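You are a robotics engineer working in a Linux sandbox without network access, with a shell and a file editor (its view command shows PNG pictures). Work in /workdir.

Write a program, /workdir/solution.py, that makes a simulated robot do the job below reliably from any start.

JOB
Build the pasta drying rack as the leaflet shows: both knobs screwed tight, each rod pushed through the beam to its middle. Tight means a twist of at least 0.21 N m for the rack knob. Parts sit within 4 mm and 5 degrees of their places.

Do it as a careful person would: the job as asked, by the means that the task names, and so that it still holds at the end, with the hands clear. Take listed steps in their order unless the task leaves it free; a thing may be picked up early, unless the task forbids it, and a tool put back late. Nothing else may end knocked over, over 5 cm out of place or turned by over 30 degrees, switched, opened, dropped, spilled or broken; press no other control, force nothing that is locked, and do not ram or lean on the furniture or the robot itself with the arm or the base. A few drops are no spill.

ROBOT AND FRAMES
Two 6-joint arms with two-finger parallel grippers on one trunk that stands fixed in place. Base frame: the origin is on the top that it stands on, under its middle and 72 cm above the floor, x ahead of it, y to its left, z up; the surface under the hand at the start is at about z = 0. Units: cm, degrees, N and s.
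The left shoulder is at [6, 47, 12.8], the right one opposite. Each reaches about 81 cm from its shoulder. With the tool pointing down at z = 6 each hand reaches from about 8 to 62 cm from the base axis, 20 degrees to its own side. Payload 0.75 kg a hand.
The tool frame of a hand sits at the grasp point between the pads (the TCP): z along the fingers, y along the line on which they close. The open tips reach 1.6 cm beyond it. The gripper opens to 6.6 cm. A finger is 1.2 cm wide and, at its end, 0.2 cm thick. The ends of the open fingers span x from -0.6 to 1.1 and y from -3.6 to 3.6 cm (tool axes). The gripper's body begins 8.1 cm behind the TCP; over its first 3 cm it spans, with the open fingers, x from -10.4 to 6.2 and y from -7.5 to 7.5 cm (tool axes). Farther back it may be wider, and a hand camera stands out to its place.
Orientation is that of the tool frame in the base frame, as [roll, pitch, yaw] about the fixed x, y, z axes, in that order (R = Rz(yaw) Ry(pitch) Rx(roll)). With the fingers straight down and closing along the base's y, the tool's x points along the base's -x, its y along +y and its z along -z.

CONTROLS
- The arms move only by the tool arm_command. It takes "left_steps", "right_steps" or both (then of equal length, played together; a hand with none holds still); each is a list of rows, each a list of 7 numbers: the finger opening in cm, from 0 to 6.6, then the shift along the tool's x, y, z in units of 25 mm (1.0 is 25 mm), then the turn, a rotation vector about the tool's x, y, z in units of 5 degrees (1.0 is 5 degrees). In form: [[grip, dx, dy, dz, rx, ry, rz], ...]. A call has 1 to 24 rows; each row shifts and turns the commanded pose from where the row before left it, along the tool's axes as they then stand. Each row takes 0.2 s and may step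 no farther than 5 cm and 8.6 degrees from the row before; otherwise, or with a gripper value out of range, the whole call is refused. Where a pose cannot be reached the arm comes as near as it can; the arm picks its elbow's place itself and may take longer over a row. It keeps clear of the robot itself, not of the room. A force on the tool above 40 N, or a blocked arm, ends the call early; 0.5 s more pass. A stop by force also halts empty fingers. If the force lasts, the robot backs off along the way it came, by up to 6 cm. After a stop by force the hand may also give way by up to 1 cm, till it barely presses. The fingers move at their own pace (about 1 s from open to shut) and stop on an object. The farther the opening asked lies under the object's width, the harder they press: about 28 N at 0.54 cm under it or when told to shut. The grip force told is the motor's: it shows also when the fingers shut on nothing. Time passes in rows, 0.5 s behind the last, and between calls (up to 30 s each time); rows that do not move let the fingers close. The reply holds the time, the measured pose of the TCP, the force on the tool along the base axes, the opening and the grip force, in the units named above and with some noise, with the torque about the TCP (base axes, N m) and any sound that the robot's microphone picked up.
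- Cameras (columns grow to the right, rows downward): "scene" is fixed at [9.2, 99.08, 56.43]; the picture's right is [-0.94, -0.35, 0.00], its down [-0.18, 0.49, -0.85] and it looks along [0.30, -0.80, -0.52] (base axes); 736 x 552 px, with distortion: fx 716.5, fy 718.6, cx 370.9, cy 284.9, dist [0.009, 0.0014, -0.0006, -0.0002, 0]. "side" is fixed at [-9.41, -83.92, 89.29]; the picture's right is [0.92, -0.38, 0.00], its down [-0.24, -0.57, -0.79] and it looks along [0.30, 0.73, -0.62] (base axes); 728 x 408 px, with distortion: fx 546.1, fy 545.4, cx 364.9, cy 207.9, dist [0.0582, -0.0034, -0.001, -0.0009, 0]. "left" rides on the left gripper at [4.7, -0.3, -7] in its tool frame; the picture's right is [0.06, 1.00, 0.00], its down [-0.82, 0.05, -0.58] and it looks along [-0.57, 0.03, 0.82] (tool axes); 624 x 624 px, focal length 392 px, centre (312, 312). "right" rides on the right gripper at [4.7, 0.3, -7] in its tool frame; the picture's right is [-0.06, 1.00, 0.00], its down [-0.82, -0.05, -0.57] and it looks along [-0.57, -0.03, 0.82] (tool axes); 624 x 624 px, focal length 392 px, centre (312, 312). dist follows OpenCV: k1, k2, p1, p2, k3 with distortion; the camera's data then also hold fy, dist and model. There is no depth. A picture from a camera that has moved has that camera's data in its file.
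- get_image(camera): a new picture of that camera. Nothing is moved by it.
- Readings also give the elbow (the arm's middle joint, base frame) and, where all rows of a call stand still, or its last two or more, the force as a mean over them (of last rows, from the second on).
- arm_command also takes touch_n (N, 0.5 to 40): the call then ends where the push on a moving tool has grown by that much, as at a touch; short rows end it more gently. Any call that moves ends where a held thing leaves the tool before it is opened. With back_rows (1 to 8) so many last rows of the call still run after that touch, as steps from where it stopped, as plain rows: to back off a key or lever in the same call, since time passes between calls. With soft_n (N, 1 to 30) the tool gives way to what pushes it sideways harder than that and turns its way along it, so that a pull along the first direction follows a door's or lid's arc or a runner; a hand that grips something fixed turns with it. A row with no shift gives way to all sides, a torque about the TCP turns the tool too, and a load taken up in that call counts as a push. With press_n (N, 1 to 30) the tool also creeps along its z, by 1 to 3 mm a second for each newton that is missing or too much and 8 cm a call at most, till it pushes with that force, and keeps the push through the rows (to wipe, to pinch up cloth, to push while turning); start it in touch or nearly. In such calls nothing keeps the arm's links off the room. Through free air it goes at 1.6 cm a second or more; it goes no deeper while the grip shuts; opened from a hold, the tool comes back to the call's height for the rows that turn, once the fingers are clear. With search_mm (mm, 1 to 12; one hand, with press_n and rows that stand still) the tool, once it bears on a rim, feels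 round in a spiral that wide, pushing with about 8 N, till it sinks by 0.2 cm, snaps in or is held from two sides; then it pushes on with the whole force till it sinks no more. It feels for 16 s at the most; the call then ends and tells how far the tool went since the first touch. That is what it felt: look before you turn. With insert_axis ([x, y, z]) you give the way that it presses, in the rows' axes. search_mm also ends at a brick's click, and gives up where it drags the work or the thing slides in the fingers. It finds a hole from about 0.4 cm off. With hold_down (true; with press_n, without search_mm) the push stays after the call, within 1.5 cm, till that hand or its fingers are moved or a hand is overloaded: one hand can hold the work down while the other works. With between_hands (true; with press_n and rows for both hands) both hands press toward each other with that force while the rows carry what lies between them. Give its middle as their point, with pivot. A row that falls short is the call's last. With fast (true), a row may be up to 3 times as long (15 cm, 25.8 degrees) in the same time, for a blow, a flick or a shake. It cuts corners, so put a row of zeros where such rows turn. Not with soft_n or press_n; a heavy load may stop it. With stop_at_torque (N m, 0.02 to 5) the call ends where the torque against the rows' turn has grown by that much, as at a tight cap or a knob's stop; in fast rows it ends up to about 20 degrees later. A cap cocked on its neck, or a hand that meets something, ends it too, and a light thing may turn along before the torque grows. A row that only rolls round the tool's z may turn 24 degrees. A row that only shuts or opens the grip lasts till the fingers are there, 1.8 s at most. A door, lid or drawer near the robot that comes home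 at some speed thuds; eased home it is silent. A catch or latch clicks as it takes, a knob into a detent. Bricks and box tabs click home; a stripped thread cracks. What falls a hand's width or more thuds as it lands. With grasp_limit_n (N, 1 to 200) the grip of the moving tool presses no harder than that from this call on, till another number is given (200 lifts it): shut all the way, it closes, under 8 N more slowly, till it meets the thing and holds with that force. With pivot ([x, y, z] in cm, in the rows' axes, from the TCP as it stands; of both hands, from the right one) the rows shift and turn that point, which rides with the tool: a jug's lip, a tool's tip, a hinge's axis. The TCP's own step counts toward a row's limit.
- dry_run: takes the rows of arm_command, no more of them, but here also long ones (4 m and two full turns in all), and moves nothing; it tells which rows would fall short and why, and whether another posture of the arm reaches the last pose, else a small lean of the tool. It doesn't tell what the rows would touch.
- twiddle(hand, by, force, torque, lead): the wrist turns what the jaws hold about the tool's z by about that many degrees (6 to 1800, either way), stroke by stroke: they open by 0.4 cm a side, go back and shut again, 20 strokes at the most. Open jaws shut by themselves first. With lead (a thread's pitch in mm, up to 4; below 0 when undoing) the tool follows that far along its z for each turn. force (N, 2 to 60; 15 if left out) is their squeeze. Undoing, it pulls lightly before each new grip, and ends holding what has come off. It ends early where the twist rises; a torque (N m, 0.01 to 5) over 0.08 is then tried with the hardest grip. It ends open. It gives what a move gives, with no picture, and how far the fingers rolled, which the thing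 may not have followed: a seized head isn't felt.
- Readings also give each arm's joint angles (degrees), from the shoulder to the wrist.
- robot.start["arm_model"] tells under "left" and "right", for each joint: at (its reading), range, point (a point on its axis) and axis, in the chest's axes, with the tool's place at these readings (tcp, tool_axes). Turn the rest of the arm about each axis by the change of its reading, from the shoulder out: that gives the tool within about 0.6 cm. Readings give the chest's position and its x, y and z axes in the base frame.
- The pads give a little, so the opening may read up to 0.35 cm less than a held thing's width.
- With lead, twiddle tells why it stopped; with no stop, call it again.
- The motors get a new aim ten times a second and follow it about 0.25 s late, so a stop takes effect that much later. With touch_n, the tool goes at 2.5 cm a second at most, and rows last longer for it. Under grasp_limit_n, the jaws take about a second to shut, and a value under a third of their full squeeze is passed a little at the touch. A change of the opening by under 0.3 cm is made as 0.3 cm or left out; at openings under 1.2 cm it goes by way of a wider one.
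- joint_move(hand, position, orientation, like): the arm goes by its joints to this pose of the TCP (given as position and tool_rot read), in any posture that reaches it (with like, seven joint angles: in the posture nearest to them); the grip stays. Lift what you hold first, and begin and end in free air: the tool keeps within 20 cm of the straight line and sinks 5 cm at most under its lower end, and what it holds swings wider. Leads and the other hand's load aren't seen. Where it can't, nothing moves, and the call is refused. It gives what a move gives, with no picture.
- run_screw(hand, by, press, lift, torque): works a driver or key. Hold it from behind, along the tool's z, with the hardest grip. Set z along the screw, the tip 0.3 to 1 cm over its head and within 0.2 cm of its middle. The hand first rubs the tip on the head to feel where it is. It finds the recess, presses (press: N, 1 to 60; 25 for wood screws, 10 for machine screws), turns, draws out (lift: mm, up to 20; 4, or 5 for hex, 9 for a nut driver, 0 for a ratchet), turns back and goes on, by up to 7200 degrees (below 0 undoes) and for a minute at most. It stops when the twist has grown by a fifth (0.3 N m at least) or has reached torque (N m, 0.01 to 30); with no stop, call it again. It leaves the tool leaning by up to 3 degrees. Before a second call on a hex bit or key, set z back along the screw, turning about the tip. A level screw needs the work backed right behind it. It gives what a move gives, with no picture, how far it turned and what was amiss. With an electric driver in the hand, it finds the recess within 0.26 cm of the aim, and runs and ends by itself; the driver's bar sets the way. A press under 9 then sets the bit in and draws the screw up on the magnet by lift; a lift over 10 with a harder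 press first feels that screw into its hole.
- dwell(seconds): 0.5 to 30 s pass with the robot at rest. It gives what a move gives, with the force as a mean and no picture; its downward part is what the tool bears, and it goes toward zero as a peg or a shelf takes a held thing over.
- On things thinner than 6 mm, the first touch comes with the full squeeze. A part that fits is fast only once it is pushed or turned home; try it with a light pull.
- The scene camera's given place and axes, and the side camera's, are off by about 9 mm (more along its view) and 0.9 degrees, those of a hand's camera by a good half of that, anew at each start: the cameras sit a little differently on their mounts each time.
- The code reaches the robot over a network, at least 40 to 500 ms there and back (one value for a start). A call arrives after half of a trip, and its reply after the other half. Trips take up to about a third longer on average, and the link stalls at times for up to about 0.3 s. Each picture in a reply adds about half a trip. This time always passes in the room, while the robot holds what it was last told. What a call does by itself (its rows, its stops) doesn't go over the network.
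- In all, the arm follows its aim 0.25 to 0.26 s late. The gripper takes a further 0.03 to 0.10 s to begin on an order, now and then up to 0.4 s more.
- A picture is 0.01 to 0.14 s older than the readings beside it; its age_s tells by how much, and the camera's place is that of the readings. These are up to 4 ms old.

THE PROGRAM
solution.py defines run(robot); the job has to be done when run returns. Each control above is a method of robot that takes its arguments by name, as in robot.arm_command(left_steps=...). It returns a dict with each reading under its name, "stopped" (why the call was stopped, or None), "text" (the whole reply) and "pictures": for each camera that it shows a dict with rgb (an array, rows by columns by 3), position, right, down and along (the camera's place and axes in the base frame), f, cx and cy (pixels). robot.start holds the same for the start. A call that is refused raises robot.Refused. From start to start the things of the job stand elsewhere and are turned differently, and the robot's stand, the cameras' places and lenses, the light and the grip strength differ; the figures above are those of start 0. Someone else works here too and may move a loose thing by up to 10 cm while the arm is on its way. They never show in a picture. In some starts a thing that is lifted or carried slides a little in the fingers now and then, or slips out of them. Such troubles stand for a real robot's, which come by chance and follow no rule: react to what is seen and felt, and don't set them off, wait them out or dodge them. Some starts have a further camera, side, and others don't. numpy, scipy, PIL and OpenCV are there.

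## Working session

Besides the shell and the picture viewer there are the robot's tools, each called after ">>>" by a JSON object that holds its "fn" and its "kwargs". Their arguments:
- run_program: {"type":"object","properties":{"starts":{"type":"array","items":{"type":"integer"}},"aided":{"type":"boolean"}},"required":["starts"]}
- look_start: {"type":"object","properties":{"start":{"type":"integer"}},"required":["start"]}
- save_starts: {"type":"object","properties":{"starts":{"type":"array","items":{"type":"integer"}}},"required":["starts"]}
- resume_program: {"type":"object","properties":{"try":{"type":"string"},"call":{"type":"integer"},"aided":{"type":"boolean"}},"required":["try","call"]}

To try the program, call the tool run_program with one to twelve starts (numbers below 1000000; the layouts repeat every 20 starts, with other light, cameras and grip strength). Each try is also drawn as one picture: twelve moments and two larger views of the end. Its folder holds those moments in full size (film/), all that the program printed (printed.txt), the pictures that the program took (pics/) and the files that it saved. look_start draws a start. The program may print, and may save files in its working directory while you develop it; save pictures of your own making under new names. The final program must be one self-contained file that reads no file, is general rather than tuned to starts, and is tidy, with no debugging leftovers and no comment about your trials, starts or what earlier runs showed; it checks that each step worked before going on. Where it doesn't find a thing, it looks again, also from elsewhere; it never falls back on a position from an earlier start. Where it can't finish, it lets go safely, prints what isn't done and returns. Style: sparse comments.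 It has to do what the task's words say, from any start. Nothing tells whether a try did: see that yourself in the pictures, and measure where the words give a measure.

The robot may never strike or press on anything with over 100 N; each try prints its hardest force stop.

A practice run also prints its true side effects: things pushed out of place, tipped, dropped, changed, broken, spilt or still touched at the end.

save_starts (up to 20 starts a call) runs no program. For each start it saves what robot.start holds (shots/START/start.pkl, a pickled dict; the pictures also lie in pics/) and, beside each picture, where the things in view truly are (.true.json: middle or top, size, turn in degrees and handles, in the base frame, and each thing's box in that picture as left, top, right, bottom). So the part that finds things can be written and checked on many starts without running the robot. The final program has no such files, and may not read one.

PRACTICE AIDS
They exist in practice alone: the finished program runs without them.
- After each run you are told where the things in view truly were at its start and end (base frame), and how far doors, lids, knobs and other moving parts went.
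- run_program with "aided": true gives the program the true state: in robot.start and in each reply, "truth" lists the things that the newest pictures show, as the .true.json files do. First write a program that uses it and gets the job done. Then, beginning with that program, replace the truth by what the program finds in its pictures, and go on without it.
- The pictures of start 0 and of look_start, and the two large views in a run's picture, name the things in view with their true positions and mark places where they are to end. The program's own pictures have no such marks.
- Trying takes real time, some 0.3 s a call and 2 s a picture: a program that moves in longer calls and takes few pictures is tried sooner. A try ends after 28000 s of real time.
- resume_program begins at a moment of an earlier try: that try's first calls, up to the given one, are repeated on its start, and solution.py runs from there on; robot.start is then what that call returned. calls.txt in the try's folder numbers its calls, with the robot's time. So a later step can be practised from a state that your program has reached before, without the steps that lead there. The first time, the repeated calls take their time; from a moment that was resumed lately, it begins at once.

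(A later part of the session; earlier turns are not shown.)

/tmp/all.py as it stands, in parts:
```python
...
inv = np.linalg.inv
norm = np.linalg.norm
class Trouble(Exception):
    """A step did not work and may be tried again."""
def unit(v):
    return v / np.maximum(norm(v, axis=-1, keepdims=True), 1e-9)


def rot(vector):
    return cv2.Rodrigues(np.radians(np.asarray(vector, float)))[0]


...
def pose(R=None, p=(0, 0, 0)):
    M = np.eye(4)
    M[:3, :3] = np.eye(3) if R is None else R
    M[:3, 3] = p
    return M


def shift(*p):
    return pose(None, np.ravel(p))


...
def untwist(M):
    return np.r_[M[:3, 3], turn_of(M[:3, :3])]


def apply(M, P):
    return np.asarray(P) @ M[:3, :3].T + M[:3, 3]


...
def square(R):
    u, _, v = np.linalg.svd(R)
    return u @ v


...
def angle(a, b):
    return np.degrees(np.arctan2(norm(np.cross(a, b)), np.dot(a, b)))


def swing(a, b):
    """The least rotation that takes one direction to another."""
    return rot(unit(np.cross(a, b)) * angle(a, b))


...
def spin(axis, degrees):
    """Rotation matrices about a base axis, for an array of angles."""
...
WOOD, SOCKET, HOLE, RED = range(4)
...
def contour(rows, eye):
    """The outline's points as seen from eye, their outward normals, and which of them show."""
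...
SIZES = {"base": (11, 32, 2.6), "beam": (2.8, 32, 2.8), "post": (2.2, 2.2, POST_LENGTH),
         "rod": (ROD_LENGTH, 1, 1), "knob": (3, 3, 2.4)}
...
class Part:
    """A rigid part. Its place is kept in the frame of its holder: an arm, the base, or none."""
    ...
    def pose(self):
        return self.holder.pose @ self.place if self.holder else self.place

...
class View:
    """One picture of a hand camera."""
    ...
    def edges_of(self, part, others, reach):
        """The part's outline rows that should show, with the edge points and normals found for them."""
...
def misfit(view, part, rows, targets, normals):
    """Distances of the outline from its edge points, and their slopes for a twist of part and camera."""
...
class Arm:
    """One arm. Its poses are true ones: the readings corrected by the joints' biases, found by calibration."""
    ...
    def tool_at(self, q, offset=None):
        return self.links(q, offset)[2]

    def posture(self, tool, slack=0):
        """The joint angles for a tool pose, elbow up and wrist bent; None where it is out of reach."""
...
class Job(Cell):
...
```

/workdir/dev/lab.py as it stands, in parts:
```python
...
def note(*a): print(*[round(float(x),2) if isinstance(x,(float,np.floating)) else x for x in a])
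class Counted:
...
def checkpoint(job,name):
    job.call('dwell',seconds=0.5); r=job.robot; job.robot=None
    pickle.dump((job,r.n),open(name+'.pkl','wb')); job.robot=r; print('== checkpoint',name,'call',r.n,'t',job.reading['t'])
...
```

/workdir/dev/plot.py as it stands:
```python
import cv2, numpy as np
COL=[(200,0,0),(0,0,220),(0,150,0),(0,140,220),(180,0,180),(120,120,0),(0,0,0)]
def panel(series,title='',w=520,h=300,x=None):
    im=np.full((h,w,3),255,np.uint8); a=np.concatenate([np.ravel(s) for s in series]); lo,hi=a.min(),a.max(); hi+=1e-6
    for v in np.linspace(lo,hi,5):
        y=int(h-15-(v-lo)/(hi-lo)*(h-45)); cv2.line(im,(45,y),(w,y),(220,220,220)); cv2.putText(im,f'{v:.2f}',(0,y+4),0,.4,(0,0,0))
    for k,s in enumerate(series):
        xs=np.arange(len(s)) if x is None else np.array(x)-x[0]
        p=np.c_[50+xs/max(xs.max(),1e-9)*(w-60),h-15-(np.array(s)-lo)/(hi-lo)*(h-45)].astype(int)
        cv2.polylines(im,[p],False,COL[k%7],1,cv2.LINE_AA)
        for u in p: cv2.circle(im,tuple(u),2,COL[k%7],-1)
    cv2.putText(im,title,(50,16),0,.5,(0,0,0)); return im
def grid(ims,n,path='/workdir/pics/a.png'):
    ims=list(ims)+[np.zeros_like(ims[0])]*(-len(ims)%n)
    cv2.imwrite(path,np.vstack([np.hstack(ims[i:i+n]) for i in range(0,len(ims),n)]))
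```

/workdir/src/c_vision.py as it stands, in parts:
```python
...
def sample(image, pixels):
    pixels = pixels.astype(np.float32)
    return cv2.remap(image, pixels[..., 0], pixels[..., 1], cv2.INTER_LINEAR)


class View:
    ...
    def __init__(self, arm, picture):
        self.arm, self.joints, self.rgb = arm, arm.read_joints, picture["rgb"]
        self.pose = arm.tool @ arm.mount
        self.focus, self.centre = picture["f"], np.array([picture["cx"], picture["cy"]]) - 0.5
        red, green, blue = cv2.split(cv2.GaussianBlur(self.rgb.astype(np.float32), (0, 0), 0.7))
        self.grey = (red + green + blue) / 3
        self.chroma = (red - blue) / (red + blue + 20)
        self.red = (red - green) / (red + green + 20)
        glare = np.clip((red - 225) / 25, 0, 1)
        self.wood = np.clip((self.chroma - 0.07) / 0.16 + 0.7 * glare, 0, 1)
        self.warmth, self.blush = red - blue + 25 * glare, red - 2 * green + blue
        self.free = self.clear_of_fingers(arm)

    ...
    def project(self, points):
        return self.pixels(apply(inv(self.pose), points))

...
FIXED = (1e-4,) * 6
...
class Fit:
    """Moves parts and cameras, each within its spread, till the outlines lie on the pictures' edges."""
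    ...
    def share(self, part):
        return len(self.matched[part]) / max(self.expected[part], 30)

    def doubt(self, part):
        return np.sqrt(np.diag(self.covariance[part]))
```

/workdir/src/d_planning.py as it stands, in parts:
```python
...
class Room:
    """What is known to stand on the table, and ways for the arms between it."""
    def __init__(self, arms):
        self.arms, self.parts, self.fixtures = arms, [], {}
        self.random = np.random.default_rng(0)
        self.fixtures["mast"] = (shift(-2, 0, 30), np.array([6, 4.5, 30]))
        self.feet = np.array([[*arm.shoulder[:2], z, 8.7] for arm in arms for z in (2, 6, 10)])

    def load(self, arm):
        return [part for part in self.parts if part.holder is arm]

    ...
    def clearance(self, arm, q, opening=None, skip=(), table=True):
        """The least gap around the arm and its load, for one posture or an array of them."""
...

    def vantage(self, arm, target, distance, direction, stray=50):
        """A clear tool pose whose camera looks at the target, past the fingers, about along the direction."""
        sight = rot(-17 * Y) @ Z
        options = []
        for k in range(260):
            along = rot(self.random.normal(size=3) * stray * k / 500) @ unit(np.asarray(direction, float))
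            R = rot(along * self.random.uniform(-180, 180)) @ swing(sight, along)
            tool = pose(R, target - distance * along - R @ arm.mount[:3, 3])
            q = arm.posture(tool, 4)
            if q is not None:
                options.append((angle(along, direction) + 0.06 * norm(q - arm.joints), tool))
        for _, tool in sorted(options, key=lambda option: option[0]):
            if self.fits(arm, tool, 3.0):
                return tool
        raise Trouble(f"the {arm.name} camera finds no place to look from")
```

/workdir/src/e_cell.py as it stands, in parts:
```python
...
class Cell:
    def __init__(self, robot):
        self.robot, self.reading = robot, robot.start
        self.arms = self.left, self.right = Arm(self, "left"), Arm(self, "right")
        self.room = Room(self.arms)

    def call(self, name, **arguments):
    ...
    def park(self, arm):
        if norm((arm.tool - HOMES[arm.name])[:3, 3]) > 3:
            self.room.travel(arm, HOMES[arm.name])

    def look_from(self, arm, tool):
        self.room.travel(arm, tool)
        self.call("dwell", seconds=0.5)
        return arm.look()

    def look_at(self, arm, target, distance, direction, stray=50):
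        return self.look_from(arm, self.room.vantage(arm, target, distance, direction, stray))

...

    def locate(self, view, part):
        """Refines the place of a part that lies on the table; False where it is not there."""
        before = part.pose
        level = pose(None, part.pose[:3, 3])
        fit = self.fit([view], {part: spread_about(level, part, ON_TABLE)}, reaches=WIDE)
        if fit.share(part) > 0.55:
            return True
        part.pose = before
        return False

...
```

```bash
cd /workdir; cat > src/c_zfinding.py <<'E'


# Finding parts: the pictures are laid flat on the table and searched for each part's footprint.

CELL = 0.25
GROUND = np.stack(np.meshgrid(np.arange(-3, 60, CELL), np.arange(-44, 76, CELL), indexing="ij"), -1)
CORNERS = np.array(list(itertools.product((-1, 1), repeat=3)))
RESTING = {"base": (rot(-90 * Z), 1.3), "beam": (rot(-90 * Z), 1.4), "post": (rot(90 * Y), 1.1),
           "rod": (np.eye(3), 1.7), "knob": (np.eye(3), 1.2)}


def plan_view(views, kind, known):
    """From -0.5 (table) to 0.5 (the part's colour); 0 where the table is hidden."""
    points = np.dstack([GROUND, np.full(GROUND.shape[:2], RESTING[kind][1])])
    total, weights = 0, 1e-12
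    for view in views:
        free = view.free.copy()
        for part in known:
            corners = view.project(apply(part.pose, CORNERS * (part.half + 0.25)))
            cv2.fillConvexPoly(free, cv2.convexHull(corners.round().astype(np.int32)), 0)
        sight, pixels = view.pose[:3, 3] - points, view.project(points)
        weight = sight[..., 2] ** 6 / norm(sight, axis=-1) ** 8 * (sample(free, pixels) > 0.99)
        colour = np.clip(view.red * 5 - 0.9, 0, 1) if kind == "knob" else view.wood
        total, weights = total + weight * (sample(colour, pixels) - 0.5), weights + weight
    return (total / weights).astype(np.float32)


def footprint(kind, yaw):
    length, width, height = np.abs(RESTING[kind][0] @ SIZES[kind])
    gap, count = 0.2 * height + 0.15, int((length / 2 + 3) / CELL)
    cells = np.stack(np.meshgrid(*[np.arange(-count, count + 1) * CELL] * 2, indexing="ij"), -1)
    along, across = np.moveaxis(np.abs(cells @ spin(2, yaw)[:2, :2]), -1, 0) - [[[length / 2]], [[width / 2]]]
    inside = (along < -0.2) & (across < -0.15)
    sides = (along < 0) & (across > gap) & (across < gap + 0.8)
    ends = (across < 0) & (along > gap) & (along < gap + 1.2)
    return (inside / inside.sum() - 0.65 * sides / sides.sum() - 0.35 * ends / ends.sum()).astype(np.float32)


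def candidates(views, kind, known):
    """Parts of that kind where the pictures suggest one, the likeliest first."""
    plan = plan_view(views, kind, known)
    yaws = np.arange(-90, 90, 180 if kind == "knob" else 2.5)
    scores = np.array([cv2.filter2D(plan, -1, footprint(kind, yaw), borderType=cv2.BORDER_CONSTANT) for yaw in yaws])
    best, which = scores.max(0), scores.argmax(0)
    R, height = RESTING[kind]
    for _ in range(14):
        cell = np.unravel_index(best.argmax(), best.shape)
        if best[cell] < 0.4:
            return
        turn = spin(2, yaws[which[cell]] + 180 * (kind in ("base", "beam") and yaws[which[cell]] < 0))
        part = Part(kind, pose(turn @ R, (*GROUND[cell], height)))
        part.score = best[cell]
        best[np.all(np.abs((GROUND - GROUND[cell]) @ turn[:2, :2]) < np.abs(R @ part.half)[:2] + 1.2, -1)] = 0
        yield part
E
python - <<'E'
def sub(f,a,b):
    s=open(f).read(); assert a in s,(f,a); open(f,'w').write(s.replace(a,b,1))
f='src/d_planning.py'
a=open(f).read(); i=a.index('    def vantage')
open(f,'w').write(a[:i]+'''    def viewpoints(self, arm, target, distance, direction, stray):
        """Postures, with their lines of sight, in which the camera sees the target past the fingers."""
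        sight = rot(-17 * Y) @ Z
        for k in range(300):
            along = rot(self.random.normal(size=3) * stray * k / 580) @ unit(np.asarray(direction, float))
            R = rot(along * self.random.uniform(-180, 180)) @ swing(sight, along)
            q = arm.posture(pose(R, target - distance * along - R @ arm.mount[:3, 3]), 4)
            if q is not None:
                yield q, along

    def vantage(self, arm, target, distance, direction, stray=50):
        def cost(option):
            return angle(option[1], direction) + 0.06 * norm(option[0] - arm.joints)

        for q, _ in sorted(self.viewpoints(arm, target, distance, direction, stray), key=cost):
            if self.clearance(arm, q) > 3:
                return arm.tool_at(q)
        raise Trouble(f"the {arm.name} camera finds no place to look from")
''')
f='src/e_cell.py'
sub(f,'''    def locate(self''','''    def sight_base(self, view):
        """Where the camera stood relative to the base, with the weights of that measurement."""
        start = view.pose
        for base in itertools.chain([self.base] * bool(self.base), candidates([view], "base", [])):
            for reaches in ((24, 16, 10, 6, 3, 3), (10, 6, 3, 3)):
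                view.pose = start
                fit = Fit([view], {base: FIXED}, camera=(2, 2, 1.5, 4, 4, 4), reaches=reaches)
                note('  sight', view.arm.name, base is self.base, fit.share(base), len(fit.matched[base]), np.sum(fit.matched[base][:, 13] == SOCKET), fit.doubt(view))
                if fit.share(base) > 0.75 and fit.doubt(view)[3:].max() < 1 and np.sum(fit.matched[base][:, 13] == SOCKET) > 8:
                    self.base = self.base or base
                    covariance = 2 * fit.covariance[view] + np.diag(np.square([0.01] * 3 + [0.02] * 3))
                    return view, inv(base.pose) @ view.pose, np.linalg.cholesky(inv(covariance)).T
        view.pose = start
        return None

    def calibrate(self):
        """Both arms look at the base from postures far apart."""
        room, sightings = self.room, []
        room.fixtures["clutter"] = (shift(30, 0, 0), np.array([40, 90, 7]))
        self.park(self.right)
        for arm in self.arms:
            seen, direction = [], -Z + 0.5 * Y * (arm is self.right)
            for k in range(14):
                if not seen:
                    target = self.base.pose[:3, 3] if self.base else np.array([33, (22, 6, 38)[k % 3], 0])
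                    tool = room.vantage(arm, target, 40 - k, rot(8 * k * (-1) ** k * Y) @ direction)
                else:
                    target = apply(self.base.pose, (-7 if arm is self.right else (-6, 6)[k % 2]) * Y)
                    postures = np.array([q for q, along in room.viewpoints(arm, target, (31, 24, 27)[k % 3], direction, 55)
                                         if angle(along, -Z) < 52])
                    postures = postures[room.clearance(arm, postures) > 4]
                    novelty = norm((postures[:, None] - seen) * [1.5, 1.5, 1.5, 1, 1, 0.4], axis=-1).min(1)
                    tool = arm.tool_at(postures[np.argsort(novelty)[len(novelty) * 9 // 10]])
                sighting = self.sight_base(self.look_from(arm, tool))
                if sighting:
                    sightings.append(sighting)
                    seen.append(arm.joints)
                    misses = calibrate(self.arms, sightings, self.base)
                    arm.calibrated = len(seen) > 2
                if len(seen) == (8 if arm is self.left else 6):
                    break
            else:
                raise Trouble(f"the {arm.name} camera does not make out the base")
            note(misses, arm.bias, untwist(inv(arm.given_mount) @ arm.mount), arm.offset)
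            self.park(arm)
        del room.fixtures["clutter"]
        room.parts.append(self.base)

    def locate(self''')
sub(f,'''        self.room = Room(self.arms)
''','''        self.room, self.base = Room(self.arms), None
''')
f='src/d_planning.py'
sub(f,'''        self.feet =''','''        self.set_leaflet(47)
        self.feet =''')
sub(f,'''    def load(self''','''    def set_leaflet(self, foot):
        self.fixtures["leaflet"] = (pose(rot(-45 * Y), foot * X) @ shift(-30 * Z), np.array([60, 100, 30]))

    def load(self''')
E
cat >> dev/lab.py <<'E'
def keep(view):
    return dict(arm=view.arm.name,joints=view.joints,pose=view.pose,png=cv2.imencode('.png',view.rgb)[1],width=view.width,tool=view.tool)
E
python - <<'E'
def sub(f,a,b):
    s=open(f).read(); assert a in s,(f,a); open(f,'w').write(s.replace(a,b,1))
sub('src/c_vision.py','''        self.pose = arm.tool @ arm.mount
''','''        self.tool, self.width, self.pose = arm.tool, arm.width, arm.tool @ arm.mount
''')
E
cat > solution.py <<'E'
import sys,time; sys.path.insert(0,'/workdir/dev')
from lab import *
def run(robot):
    t0=time.time()
    c=Job(Counted(robot)); L,R=c.arms; log=[]
    look=Arm.look
    def logged(a):
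        v=look(a); log.append(v); return v
    Arm.look=logged
    try:
        c.calibrate()
        n=len(log)
        for arm,pts in ((L,[(20,50),(22,20),(42,18),(40,50)]),(R,[(34,-6),(32,-24)])):
            for p in pts: c.look_at(arm,np.array([*p,0.]),40,-Z,25)
            c.park(arm)
    finally:
        Arm.look=look; pickle.dump([keep(v) for v in log],open('views.pkl','wb'))
    checkpoint(c,'cal'); print(n,time.time()-t0,time.process_time())
E
```

```text
(no output)
```

>>> {"fn": "run_program", "kwargs": {"starts": [1,4]}}

```text
start 1: the program crashed; ended at 216 s after 95 calls; force stops 0; side effects: none; picture: runs/032_start1/film.png
truly, at the start (base frame, cm): drying rack base middle [36.1, 35.0, 1.3], turned -92.0 degrees; drilled beam middle [47.6, 35.5, 1.4], turned -92.0 degrees; rack post middle [26.9, 62.8, 1.1], turned -79.0 degrees; rack post middle [35.0, 54.2, 1.1], turned -90.0 degrees; drying rod middle [36.7, 9.4, 1.7], turned -100.0 degrees; drying rod middle [35.3, 5.6, 1.7], turned -100.0 degrees; drying rod middle [35.1, 1.6, 1.7], turned -100.0 degrees; drying rod middle [34.8, -2.4, 1.7], turned -100.0 degrees; drying rod middle [33.4, -6.2, 1.7], turned -100.0 degrees; drying rod middle [32.9, -10.2, 1.7], turned -100.0 degrees; drying rod middle [31.7, -14.0, 1.7], turned -100.0 degrees; rack knob middle [21.5, 41.0, 1.2], turned -57.0 degrees; rack knob middle [19.3, 26.6, 1.2], turned 83.0 degrees; pasta press stand middle [36.0, -41.0, 5.5], turned -90.0 degrees; spindle holder middle [36.0, -58.0, 1.8], turned -90.0 degrees; press handle middle [23.0, -45.0, 1.0], turned -90.0 degrees
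truly, at the end (base frame, cm): drying rack base middle [36.1, 35.0, 1.3], turned -92.0 degrees; drilled beam middle [47.6, 35.5, 1.4], turned -92.0 degrees; rack post middle [26.9, 62.8, 1.1], turned -79.0 degrees; rack post middle [35.0, 54.2, 1.1], turned -90.0 degrees; drying rod middle [36.7, 9.4, 1.7], turned -100.0 degrees; drying rod middle [35.3, 5.6, 1.7], turned -100.0 degrees; drying rod middle [35.1, 1.6, 1.7], turned -100.0 degrees; drying rod middle [34.8, -2.4, 1.7], turned -100.0 degrees; drying rod middle [33.4, -6.2, 1.7], turned -100.0 degrees; drying rod middle [32.9, -10.2, 1.7], turned -100.0 degrees; drying rod middle [31.7, -14.0, 1.7], turned -100.0 degrees; rack knob middle [21.5, 41.0, 1.2], turned -57.0 degrees; rack knob middle [19.3, 26.6, 1.2], turned 83.0 degrees; rod rest middle [34.2, -2.4, 1.0], turned -100.0 degrees; drying rack leaflet middle [63.9, 34.2, 11.8], turned -93.0 degrees; press barrel middle [32.0, -24.5, 4.8], turned -90.0 degrees
]
  sight right False 1.0 159 12 [0.68 0.18 0.1  0.39 1.58 0.46]
  sight right False 1.0 159 12 [0.68 0.18 0.1  0.39 1.57 0.45]
  sight right True 0.24 59 12 [0.91 0.76 1.35 1.73 2.18 1.76]
  sight right True 0.24 57 4 [1.02 0.85 1.3  1.88 2.35 1.95]
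  sight right False 0.66 150 22 [0.12 0.2  0.1  0.34 0.28 0.35]
  sight right False 0.33 75 12 [0.9  0.95 0.72 1.63 1.87 1.73]
  sight right False 0.39 63 0 [1.8  1.8  1.48 1.75 1.4  1.18]
  sight right False 0.11 19 0 [1.81 1.79 1.48 1.77 1.43 1.13]
  sight right True 0.98 159 11 [0.54 0.28 0.05 0.62 1.23 0.35]
  sight right True 0.47 77 4 [1.17 1.23 0.57 2.95 2.8  0.71]
  sight right False 0.96 158 10 [0.77 0.39 0.05 0.86 1.74 0.49]
  sight right False 0.43 70 9 [1.03 0.67 0.23 1.62 2.53 0.72]
  sight right False 0.37 90 8 [0.35 0.31 0.3  0.59 0.77 0.2 ]
  sight right False 0.16 38 12 [0.59 0.54 0.48 1.04 1.29 0.42]
  sight right True 0.65 137 7 [0.43 0.16 0.1  0.24 0.96 0.43]
  sight right True 0.66 139 7 [0.42 0.16 0.1  0.25 0.96 0.42]
  sight right False 0.61 123 33 [0.21 0.07 0.11 0.15 0.52 0.24]
  sight right False 0.62 126 24 [0.2  0.12 0.08 0.28 0.49 0.27]
  sight right False 0.36 85 8 [0.26 0.2  0.3  0.36 0.62 0.33]
  sight right False 0.33 80 8 [0.34 0.23 0.38 0.44 0.83 0.42]
  sight right True 0.38 87 12 [0.78 0.8  1.05 1.53 1.47 0.65]
  sight right True 0.31 74 12 [1.51 1.5  1.47 2.14 2.32 1.31]
  sight right False 0.57 125 21 [0.21 0.33 0.15 0.57 0.43 0.39]
  sight right False 0.38 87 12 [0.78 0.82 1.05 1.57 1.47 0.66]
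  sight right False 0.4 69 3 [1.7  1.83 1.47 1.62 1.15 1.04]
  sight right False 0.4 69 3 [1.77 1.83 1.47 1.62 1.19 1.08]
  sight right True 0.98 157 12 [0.45 0.2  0.05 0.49 1.1  0.39]
  sight right True 0.47 77 5 [1.12 1.21 0.48 3.01 2.85 0.91]
  sight right False 0.98 157 12 [0.52 0.23 0.05 0.55 1.27 0.45]
  sight right False 0.36 60 4 [0.56 0.64 0.47 1.88 2.06 1.37]
  sight right False 0.34 79 9 [0.32 0.28 0.5  0.52 0.83 0.31]
  sight right False 0.35 81 10 [0.29 0.29 0.48 0.53 0.77 0.29]
Traceback (most recent call last):
  File "solution.py", line 11, in run
    c.calibrate()
    ~~~~~~~~~~~^^
  File "/tmp/all.py", line 829, in calibrate
    raise Trouble(f"the {arm.name} camera does not make out the base")
lab.Trouble: the right camera does not make out the base

start 4: the program crashed; ended at 136 s after 55 calls; force stops 0; side effects: none; picture: runs/032_start4/film.png
truly, at the start (base frame, cm): drying rack base middle [35.1, 12.7, 1.3], turned 87.0 degrees; drilled beam middle [46.5, 13.3, 1.4], turned -85.0 degrees; rack post middle [41.0, 43.9, 1.1], turned -93.0 degrees; rack post middle [33.7, 33.4, 1.1], turned -85.0 degrees; drying rod middle [34.9, -8.9, 1.7], turned -83.0 degrees; drying rod middle [34.7, -12.9, 1.7], turned -83.0 degrees; drying rod middle [35.7, -16.8, 1.7], turned -83.0 degrees; drying rod middle [36.5, -20.8, 1.7], turned -83.0 degrees; drying rod middle [36.3, -24.8, 1.7], turned -83.0 degrees; drying rod middle [36.9, -28.8, 1.7], turned -83.0 degrees; drying rod middle [36.9, -32.8, 1.7], turned -83.0 degrees; rack knob middle [20.9, 4.5, 1.2], turned -61.0 degrees; rack knob middle [22.9, 13.5, 1.2], turned 108.0 degrees; rod rest middle [36.0, -20.9, 1.0], turned -83.0 degrees; drying rack leaflet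 middle [64.0, 10.3, 11.8], turned -86.0 degrees; press barrel middle [32.0, -44.5, 4.8], turned -90.0 degrees
truly, at the end (base frame, cm): drying rack base middle [35.1, 12.7, 1.3], turned 87.0 degrees; drilled beam middle [46.5, 13.3, 1.4], turned -85.0 degrees; rack post middle [41.0, 43.9, 1.1], turned -93.0 degrees; rack post middle [33.7, 33.4, 1.1], turned -85.0 degrees; drying rod middle [34.9, -8.9, 1.7], turned -83.0 degrees; drying rod middle [34.7, -12.9, 1.7], turned -83.0 degrees; drying rod middle [35.7, -16.8, 1.7], turned -83.0 degrees; drying rod middle [36.5, -20.8, 1.7], turned -83.0 degrees; drying rod middle [36.3, -24.8, 1.7], turned -83.0 degrees; drying rod middle [36.9, -28.8, 1.7], turned -83.0 degrees; drying rod middle [36.9, -32.8, 1.7], turned -83.0 degrees; rack knob middle [20.9, 4.5, 1.2], turned -61.0 degrees; rack knob middle [22.9, 13.5, 1.2], turned 108.0 degrees; rod rest middle [36.0, -20.9, 1.0], turned -83.0 degrees; press barrel middle [32.0, -44.5, 4.8], turned -90.0 degrees; bronze pasta die middle [23.5, -44.0, 0.8], turned 0.0 degrees
23 1.37 0.31 0.12]
  sight left True 0.64 101 24 [0.17 0.6  0.23 1.37 0.32 0.12]
  sight left False 0.65 102 24 [0.17 0.6  0.23 1.36 0.31 0.12]
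  sight left False 0.46 74 7 [0.34 1.23 0.45 2.76 0.73 0.17]
  sight left True 0.68 97 1 [0.45 0.79 0.29 1.5  0.88 0.1 ]
  sight left True 0.68 96 1 [0.45 0.8  0.29 1.51 0.88 0.1 ]
  sight left False 0.68 96 1 [0.46 0.81 0.29 1.53 0.9  0.1 ]
  sight left False 0.68 97 1 [0.46 0.81 0.29 1.53 0.9  0.1 ]
  sight left True 0.76 103 21 [0.13 0.27 0.07 0.67 0.25 0.1 ]
  sight left True 0.93 169 17 [0.12 0.17 0.04 0.35 0.19 0.26]
  sight left True 0.69 143 24 [0.27 0.24 0.04 0.37 0.48 0.15]
  sight left True 0.69 143 24 [0.27 0.23 0.04 0.37 0.48 0.15]
  sight left False 0.7 144 24 [0.27 0.24 0.04 0.38 0.48 0.15]
  sight left False 0.69 143 24 [0.27 0.24 0.04 0.38 0.48 0.15]
  sight left True 0.88 135 12 [0.21 0.13 0.06 0.3  0.52 0.12]
  sight left True 0.72 116 24 [0.26 0.19 0.05 0.36 0.51 0.22]
  sight left True 0.72 116 24 [0.26 0.19 0.05 0.36 0.51 0.22]
  sight left False 0.71 115 24 [0.26 0.19 0.05 0.35 0.51 0.22]
  sight left False 0.73 117 24 [0.26 0.18 0.05 0.35 0.51 0.22]
  sight left True 0.99 242 34 [0.13 0.15 0.04 0.25 0.19 0.07]
  sight left True 0.66 117 34 [0.13 0.17 0.05 0.43 0.22 0.12]
  sight left True 0.66 117 34 [0.13 0.17 0.05 0.43 0.22 0.12]
  sight left True 0.82 135 24 [0.22 0.22 0.07 0.47 0.39 0.21]
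  sight left True 0.66 129 12 [0.3  0.25 0.05 0.38 0.5  0.26]
  sight left True 0.65 127 12 [0.3  0.25 0.05 0.38 0.5  0.26]
  sight left False 0.66 129 12 [0.3  0.25 0.05 0.38 0.5  0.26]
  sight left False 0.66 129 12 [0.3  0.23 0.05 0.36 0.5  0.26]
  sight left False 0.35 77 5 [1.81 1.84 1.48 1.64 1.51 0.88]
  sight left False 0.33 80 5 [1.81 1.85 1.48 1.65 1.5  0.86]
  sight left True 0.71 139 48 [0.15 0.12 0.03 0.25 0.33 0.05]
  sight left True 0.71 140 48 [0.15 0.11 0.03 0.24 0.33 0.05]
  sight left False 0.71 140 48 [0.15 0.11 0.03 0.24 0.33 0.05]
  sight left False 0.69 136 48 [0.15 0.12 0.03 0.25 0.33 0.05]
Traceback (most recent call last):
  File "solution.py", line 11, in run
    c.calibrate()
    ~~~~~~~~~~~^^
  File "/tmp/all.py", line 829, in calibrate
    raise Trouble(f"the {arm.name} camera does not make out the base")
lab.Trouble: the left camera does not make out the base
```

```bash
cd /workdir; cat >> dev/lab.py <<'E'
class Dummy: pass
def revive(d):
    a=Dummy(); a.name=d['arm']; a.read_joints=d['joints']; a.tool=d['tool']; a.width=d['width']; a.mount=inv(d['tool'])@d['pose']; a.calibrated=d.get('cal',True)
    v=View(a,dict(rgb=cv2.imdecode(d['png'],1),f=392.,cx=312.,cy=312.)); return v
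def views_of(run): return [revive(d) for d in pickle.load(open(f'/workdir/runs/{run}/views.pkl','rb'))]
def marked(view,parts,others=(),reach=3):
    im=view.rgb[:,:,::-1].copy()
    im[cv2.morphologyEx(view.free,cv2.MORPH_GRADIENT,np.ones((2,2)))>0]=(255,0,255)
    for p in parts:
        P,_,ok=contour(p.outline,apply(inv(p.pose),view.pose[:3,3])); W=apply(p.pose,P[ok]); W=W[apply(inv(view.pose),W)[:,2]>1]
        for u in view.project(W): cv2.circle(im,tuple(int(a) for a in np.clip(u*16,-1e5,1e5)),12,(255,0,0),-1,cv2.LINE_AA,4)
        rows,t,n=view.edges_of(p,[*parts,*others],reach)[:3]
        if len(rows):
            e=misfit(view,p,rows,t,n)[0]
            for u,x in zip(t,e): cv2.circle(im,tuple(int(a) for a in u*16),16,(0,255,0) if abs(x)<1 else (0,0,255),-1,cv2.LINE_AA,4)
    return im
E
cat > dev/t16.py <<'E'
import sys; sys.path.insert(0,'/workdir/dev')
from lab import *
from plot import grid
ims=[]
for run,ks in (('032_start4',(0,1,2,3,5,8,11,13)),('032_start1',(-1,-2,-3,-4))):
    V=views_of(run)
    for k in ks:
        v=V[k]; b=next(candidates([v],'base',[]),None)
        if b: f=Fit([v],{b:FIXED},camera=(2,2,1.5,4,4,4),reaches=(24,16,10,6,3,3))
        ims.append(cv2.resize(marked(v,[b] if b else []),(420,420),interpolation=cv2.INTER_AREA))
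grid(ims,4)
E
python dev/t16.py
```

```text
(no output)
```

View /workdir/pics/a.png

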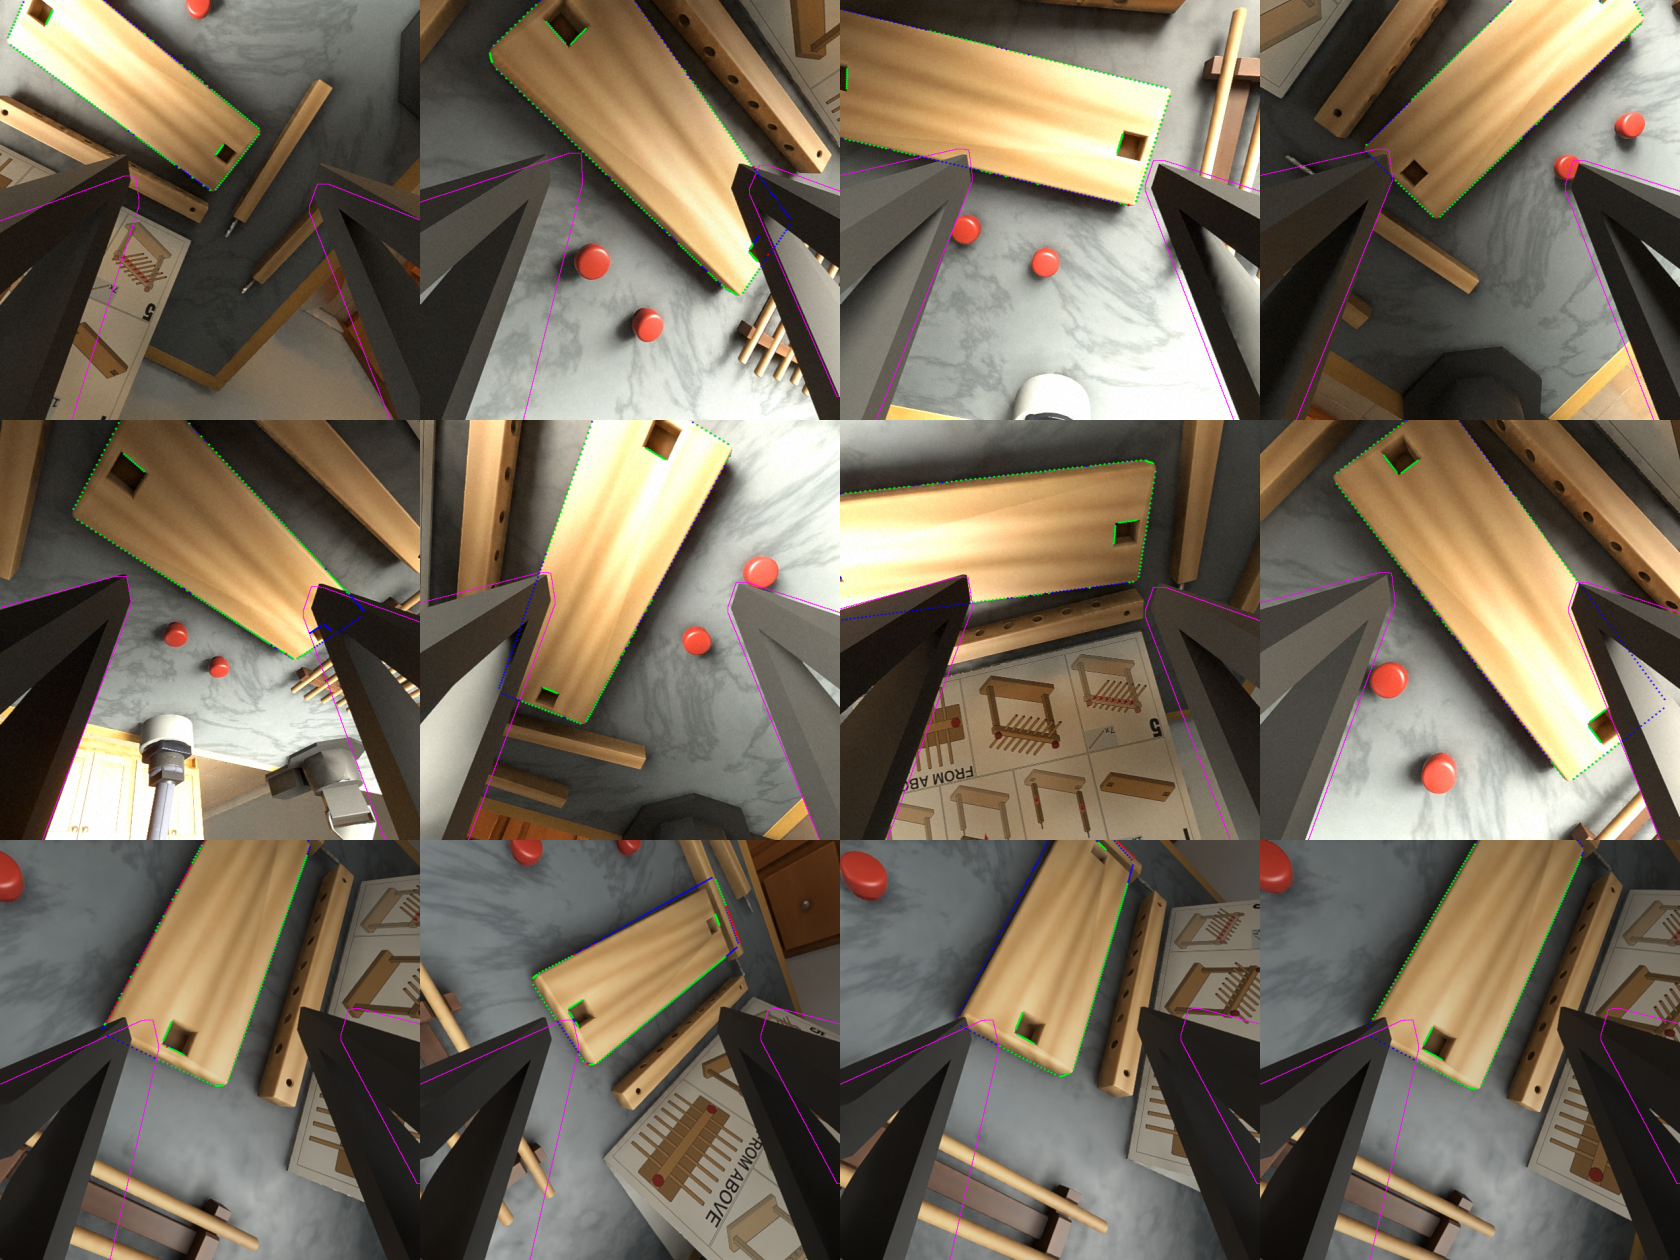

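```bash
cd /workdir; ls; ls src dev runs; wc -l src/*.py dev/lab.py; cat src/a_geometry.py src/b_shapes.py
```

```text
dev
pics
runs
shots
solution.py
src
start0
dev:
__pycache__
ba.pkl
ba.py
fit.pkl
kit.py
lab.py
lay.py
m.py
p.py
plot.py
t1.py
t10.py
t11.py
t12.py
t13.py
t14.py
t15.py
t16.py
t2.py
t3.py
t4.py
t5.py
t6.py
t7.py
t8.py
t9.py
vis.py

runs:
002_start0
003_start0
004_start0
005_start0
005_start3
006_start0
007_start0
008_start0
008_start3
008_start5
009_start0
010_start0
011_start0
012_start0
013_start0
014_start0
015_start0
016_start0
017_start0
018_start0
019_start0
020_start0
021_start0
022_start0
023_start0
024_start0
025_start0
026_start0
027_start0
028_start0
029_start0
030_start0
031_start0
032_start1
032_start4

src:
a_geometry.py
b_shapes.py
c_vision.py
c_zfinding.py
d_arm.py
d_planning.py
e_cell.py
f_job.py
   89 src/a_geometry.py
  114 src/b_shapes.py
  156 src/c_vision.py
   54 src/c_zfinding.py
  192 src/d_arm.py
  141 src/d_planning.py
  137 src/e_cell.py
   58 src/f_job.py
   75 dev/lab.py
 1016 total
"""Builds the pasta drying rack: posts, beam, knobs, rods. Lengths in cm, angles in degrees."""
import itertools

import cv2
import numpy as np
from scipy.linalg import block_diag
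from scipy.spatial.transform import Rotation

X, Y, Z = np.eye(3)
DOWN = np.diag([-1.0, 1.0, -1.0])
inv = np.linalg.inv
norm = np.linalg.norm


class Trouble(Exception):
    """A step did not work and may be tried again."""


def unit(v):
    return v / np.maximum(norm(v, axis=-1, keepdims=True), 1e-9)


def rot(vector):
    return cv2.Rodrigues(np.radians(np.asarray(vector, float)))[0]


def turn_of(R):
    return Rotation.from_matrix(R).as_rotvec(degrees=True)


def pose(R=None, p=(0, 0, 0)):
    M = np.eye(4)
    M[:3, :3] = np.eye(3) if R is None else R
    M[:3, 3] = p
    return M


def shift(*p):
    return pose(None, np.ravel(p))


def twist(x):
    return pose(rot(x[3:]), x[:3])


def untwist(M):
    return np.r_[M[:3, 3], turn_of(M[:3, :3])]


def apply(M, P):
    return np.asarray(P) @ M[:3, :3].T + M[:3, 3]


def blend(A, B, s):
    return pose(rot(s * turn_of(B[:3, :3] @ A[:3, :3].T)) @ A[:3, :3], A[:3, 3] + s * (B - A)[:3, 3])


def square(R):
    u, _, v = np.linalg.svd(R)
    return u @ v


def heading(v):
    return np.degrees(np.arctan2(v[1], v[0]))


def angle(a, b):
    return np.degrees(np.arctan2(norm(np.cross(a, b)), np.dot(a, b)))


def swing(a, b):
    """The least rotation that takes one direction to another."""
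    return rot(unit(np.cross(a, b)) * angle(a, b))


def about(point, R):
    return pose(R, point - R @ point)


def spin(axis, degrees):
    """Rotation matrices about a base axis, for an array of angles."""
    a = np.radians(degrees)
    i, j = (axis + 1) % 3, (axis + 2) % 3
    R = np.zeros(np.shape(a) + (3, 3))
    R[..., axis, axis] = 1
    R[..., i, i] = R[..., j, j] = np.cos(a)
    R[..., j, i] = np.sin(a)
    R[..., i, j] = -np.sin(a)
    return R


# Outlines. A row holds: point, tangent, the normals of the two faces that meet, rounding, kind.

WOOD, SOCKET, HOLE, RED = range(4)


def edge(a, b, rounding, n1, n2, kind, step=0.4):
    count = max(4, int(norm(b - a) / step))
    points = a + np.outer((np.arange(count) + 0.5) / count, b - a)
    return np.hstack([points, np.tile(np.r_[unit(b - a), n1, n2, rounding, kind], (count, 1))])


def box_outline(size, rounding, centre=(0, 0, 0)):
    half, axes, rows = np.array(size) / 2 - rounding, np.eye(3), []
    for k, s, t in itertools.product(range(3), (-1, 1), (-1, 1)):
        n1, n2 = s * axes[k - 1], t * axes[k - 2]
        middle, along = centre + half * (n1 + n2), half * axes[k]
        rows.append(edge(middle - along, middle + along, rounding, n1, n2, WOOD, 0.4 if half[k] > 3 else 0.2))
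    return np.vstack(rows)


def socket_outline(centre):
    rows = []
    for n in (X, -X, Y, -Y):
        middle, along = centre - n * 1.33 - Z * 0.2, np.cross(n, Z) * 0.9
        rows.append(edge(middle - along, middle + along, 0.2, Z, n, SOCKET, 0.15))
    return np.vstack(rows)


def ring(centre, axis, radius, kind, rounding=0.0, count=16):
    u = unit(np.cross(axis, [0.3, 0.5, 0.8]))
    a = np.arange(count) * 2 * np.pi / count
    out = np.outer(np.cos(a), u) + np.outer(np.sin(a), np.cross(axis, u))
    return np.hstack([centre + radius * out, np.cross(axis, out), np.tile(axis, (count, 1)),
                      -out if kind == HOLE else out, np.tile([rounding, kind], (count, 1))])


def cylinder_outline(a, b, radius, kind, step=0.4):
    return np.vstack([edge(a, b, radius, 0 * X, 0 * X, kind, step), edge(b, a, radius, 0 * X, 0 * X, kind, step)])


def placed(M, rows):
    return np.hstack([apply(M, rows[:, :3]), rows[:, 3:12] @ np.kron(np.eye(3), M[:3, :3].T), rows[:, 12:]])


def contour(rows, eye):
    """The outline's points as seen from eye, their outward normals, and which of them show."""
    point, tangent, n1, n2, rounding, kind = rows[:, :3], rows[:, 3:6], rows[:, 6:9], rows[:, 9:12], rows[:, 12], rows[:, 13]
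    sight = unit(eye - point)
    out = unit(np.cross(tangent, sight))
    out[np.sum(out * (n2 + n1 * (kind != HOLE)[:, None]), 1) < 0] *= -1
    face1, face2 = np.sum(sight * n1, 1), np.sum(sight * n2, 1)
    shows = (np.sum(out * n1, 1) > -0.01) & (np.sum(out * n2, 1) > -0.01)
    shows = np.where(kind == HOLE, face1 > 0.72, shows)
    shows &= (kind != SOCKET) | (face1 > 0.3) & (face2 < -0.1)
    return point + rounding[:, None] * out, out, shows


SOCKET_Y, SOCKET_DEPTH = 14.0, 2.1
POST_LENGTH, STUD_LENGTH = 22.0, 3.9
HOLE_YS = 3.6 * np.arange(-3, 4)
ROD_LENGTH = 24.0

SIZES = {"base": (11, 32, 2.6), "beam": (2.8, 32, 2.8), "post": (2.2, 2.2, POST_LENGTH),
         "rod": (ROD_LENGTH, 1, 1), "knob": (3, 3, 2.4)}
OUTLINES = {
    "base": np.vstack([box_outline(SIZES["base"], 0.4)] +
                      [socket_outline(s * SOCKET_Y * Y + 1.3 * Z) for s in (-1, 1)]),
    "beam": np.vstack([box_outline(SIZES["beam"], 0.2)] +
                      [ring(s * SOCKET_Y * Y + 1.29 * n, n, 0.365, HOLE) for s in (-1, 1) for n in (Z, -Z)] +
                      [ring(y * Y + 1.285 * n, n, 0.535, HOLE) for y in HOLE_YS for n in (X, -X)]),
    "post": box_outline(SIZES["post"], 0.15),
    "rod": np.vstack([cylinder_outline(-11.8 * X, 11.8 * X, 0.5, WOOD)] +
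                     [ring(11.9 * n, n, 0.4, WOOD, 0.1) for n in (X, -X)]),
    "knob": np.vstack([ring(0.9 * Z, Z, 1.2, RED, 0.3, 48), ring(-0.35 * Z, -Z, 1.45, RED, 0.05, 48)]),
}


class Part:
    """A rigid part. Its place is kept in the frame of its holder: an arm, the base, or none."""

    def __init__(self, kind, place):
        self.kind, self.place, self.holder = kind, place, None
        self.half = np.array(SIZES[kind]) / 2
        self.outline = OUTLINES.get(kind)

    @property
    def pose(self):
        return self.holder.pose @ self.place if self.holder else self.place

    @pose.setter
    def pose(self, M):
        self.place = inv(self.holder.pose) @ M if self.holder else M

    @property
    def box(self):
        stud = Z * STUD_LENGTH / 2 * (self.kind == "post")
        return self.pose @ shift(stud), self.half + stud

    def hand_to(self, holder):
        M = self.pose
        self.holder = holder
        self.pose = M

    def lines_up(self, eye, points):
        """Which of the points are seen behind this part, and which against it."""
        back = inv(self.pose)
        eye, ray = apply(back, eye), apply(back, points) - apply(back, eye)
        ray[np.abs(ray) < 1e-9] = 1e-9
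        t = (np.array([-1, 1])[:, None, None] * (self.half + 0.1) - eye) / ray
        enter, leave = t.min(0).max(1), t.max(0).min(1)
        hit, nearer = (enter < leave) & (leave > 0), enter < 1 - 0.3 / norm(ray, axis=1)
        return hit & nearer, hit & ~nearer
```

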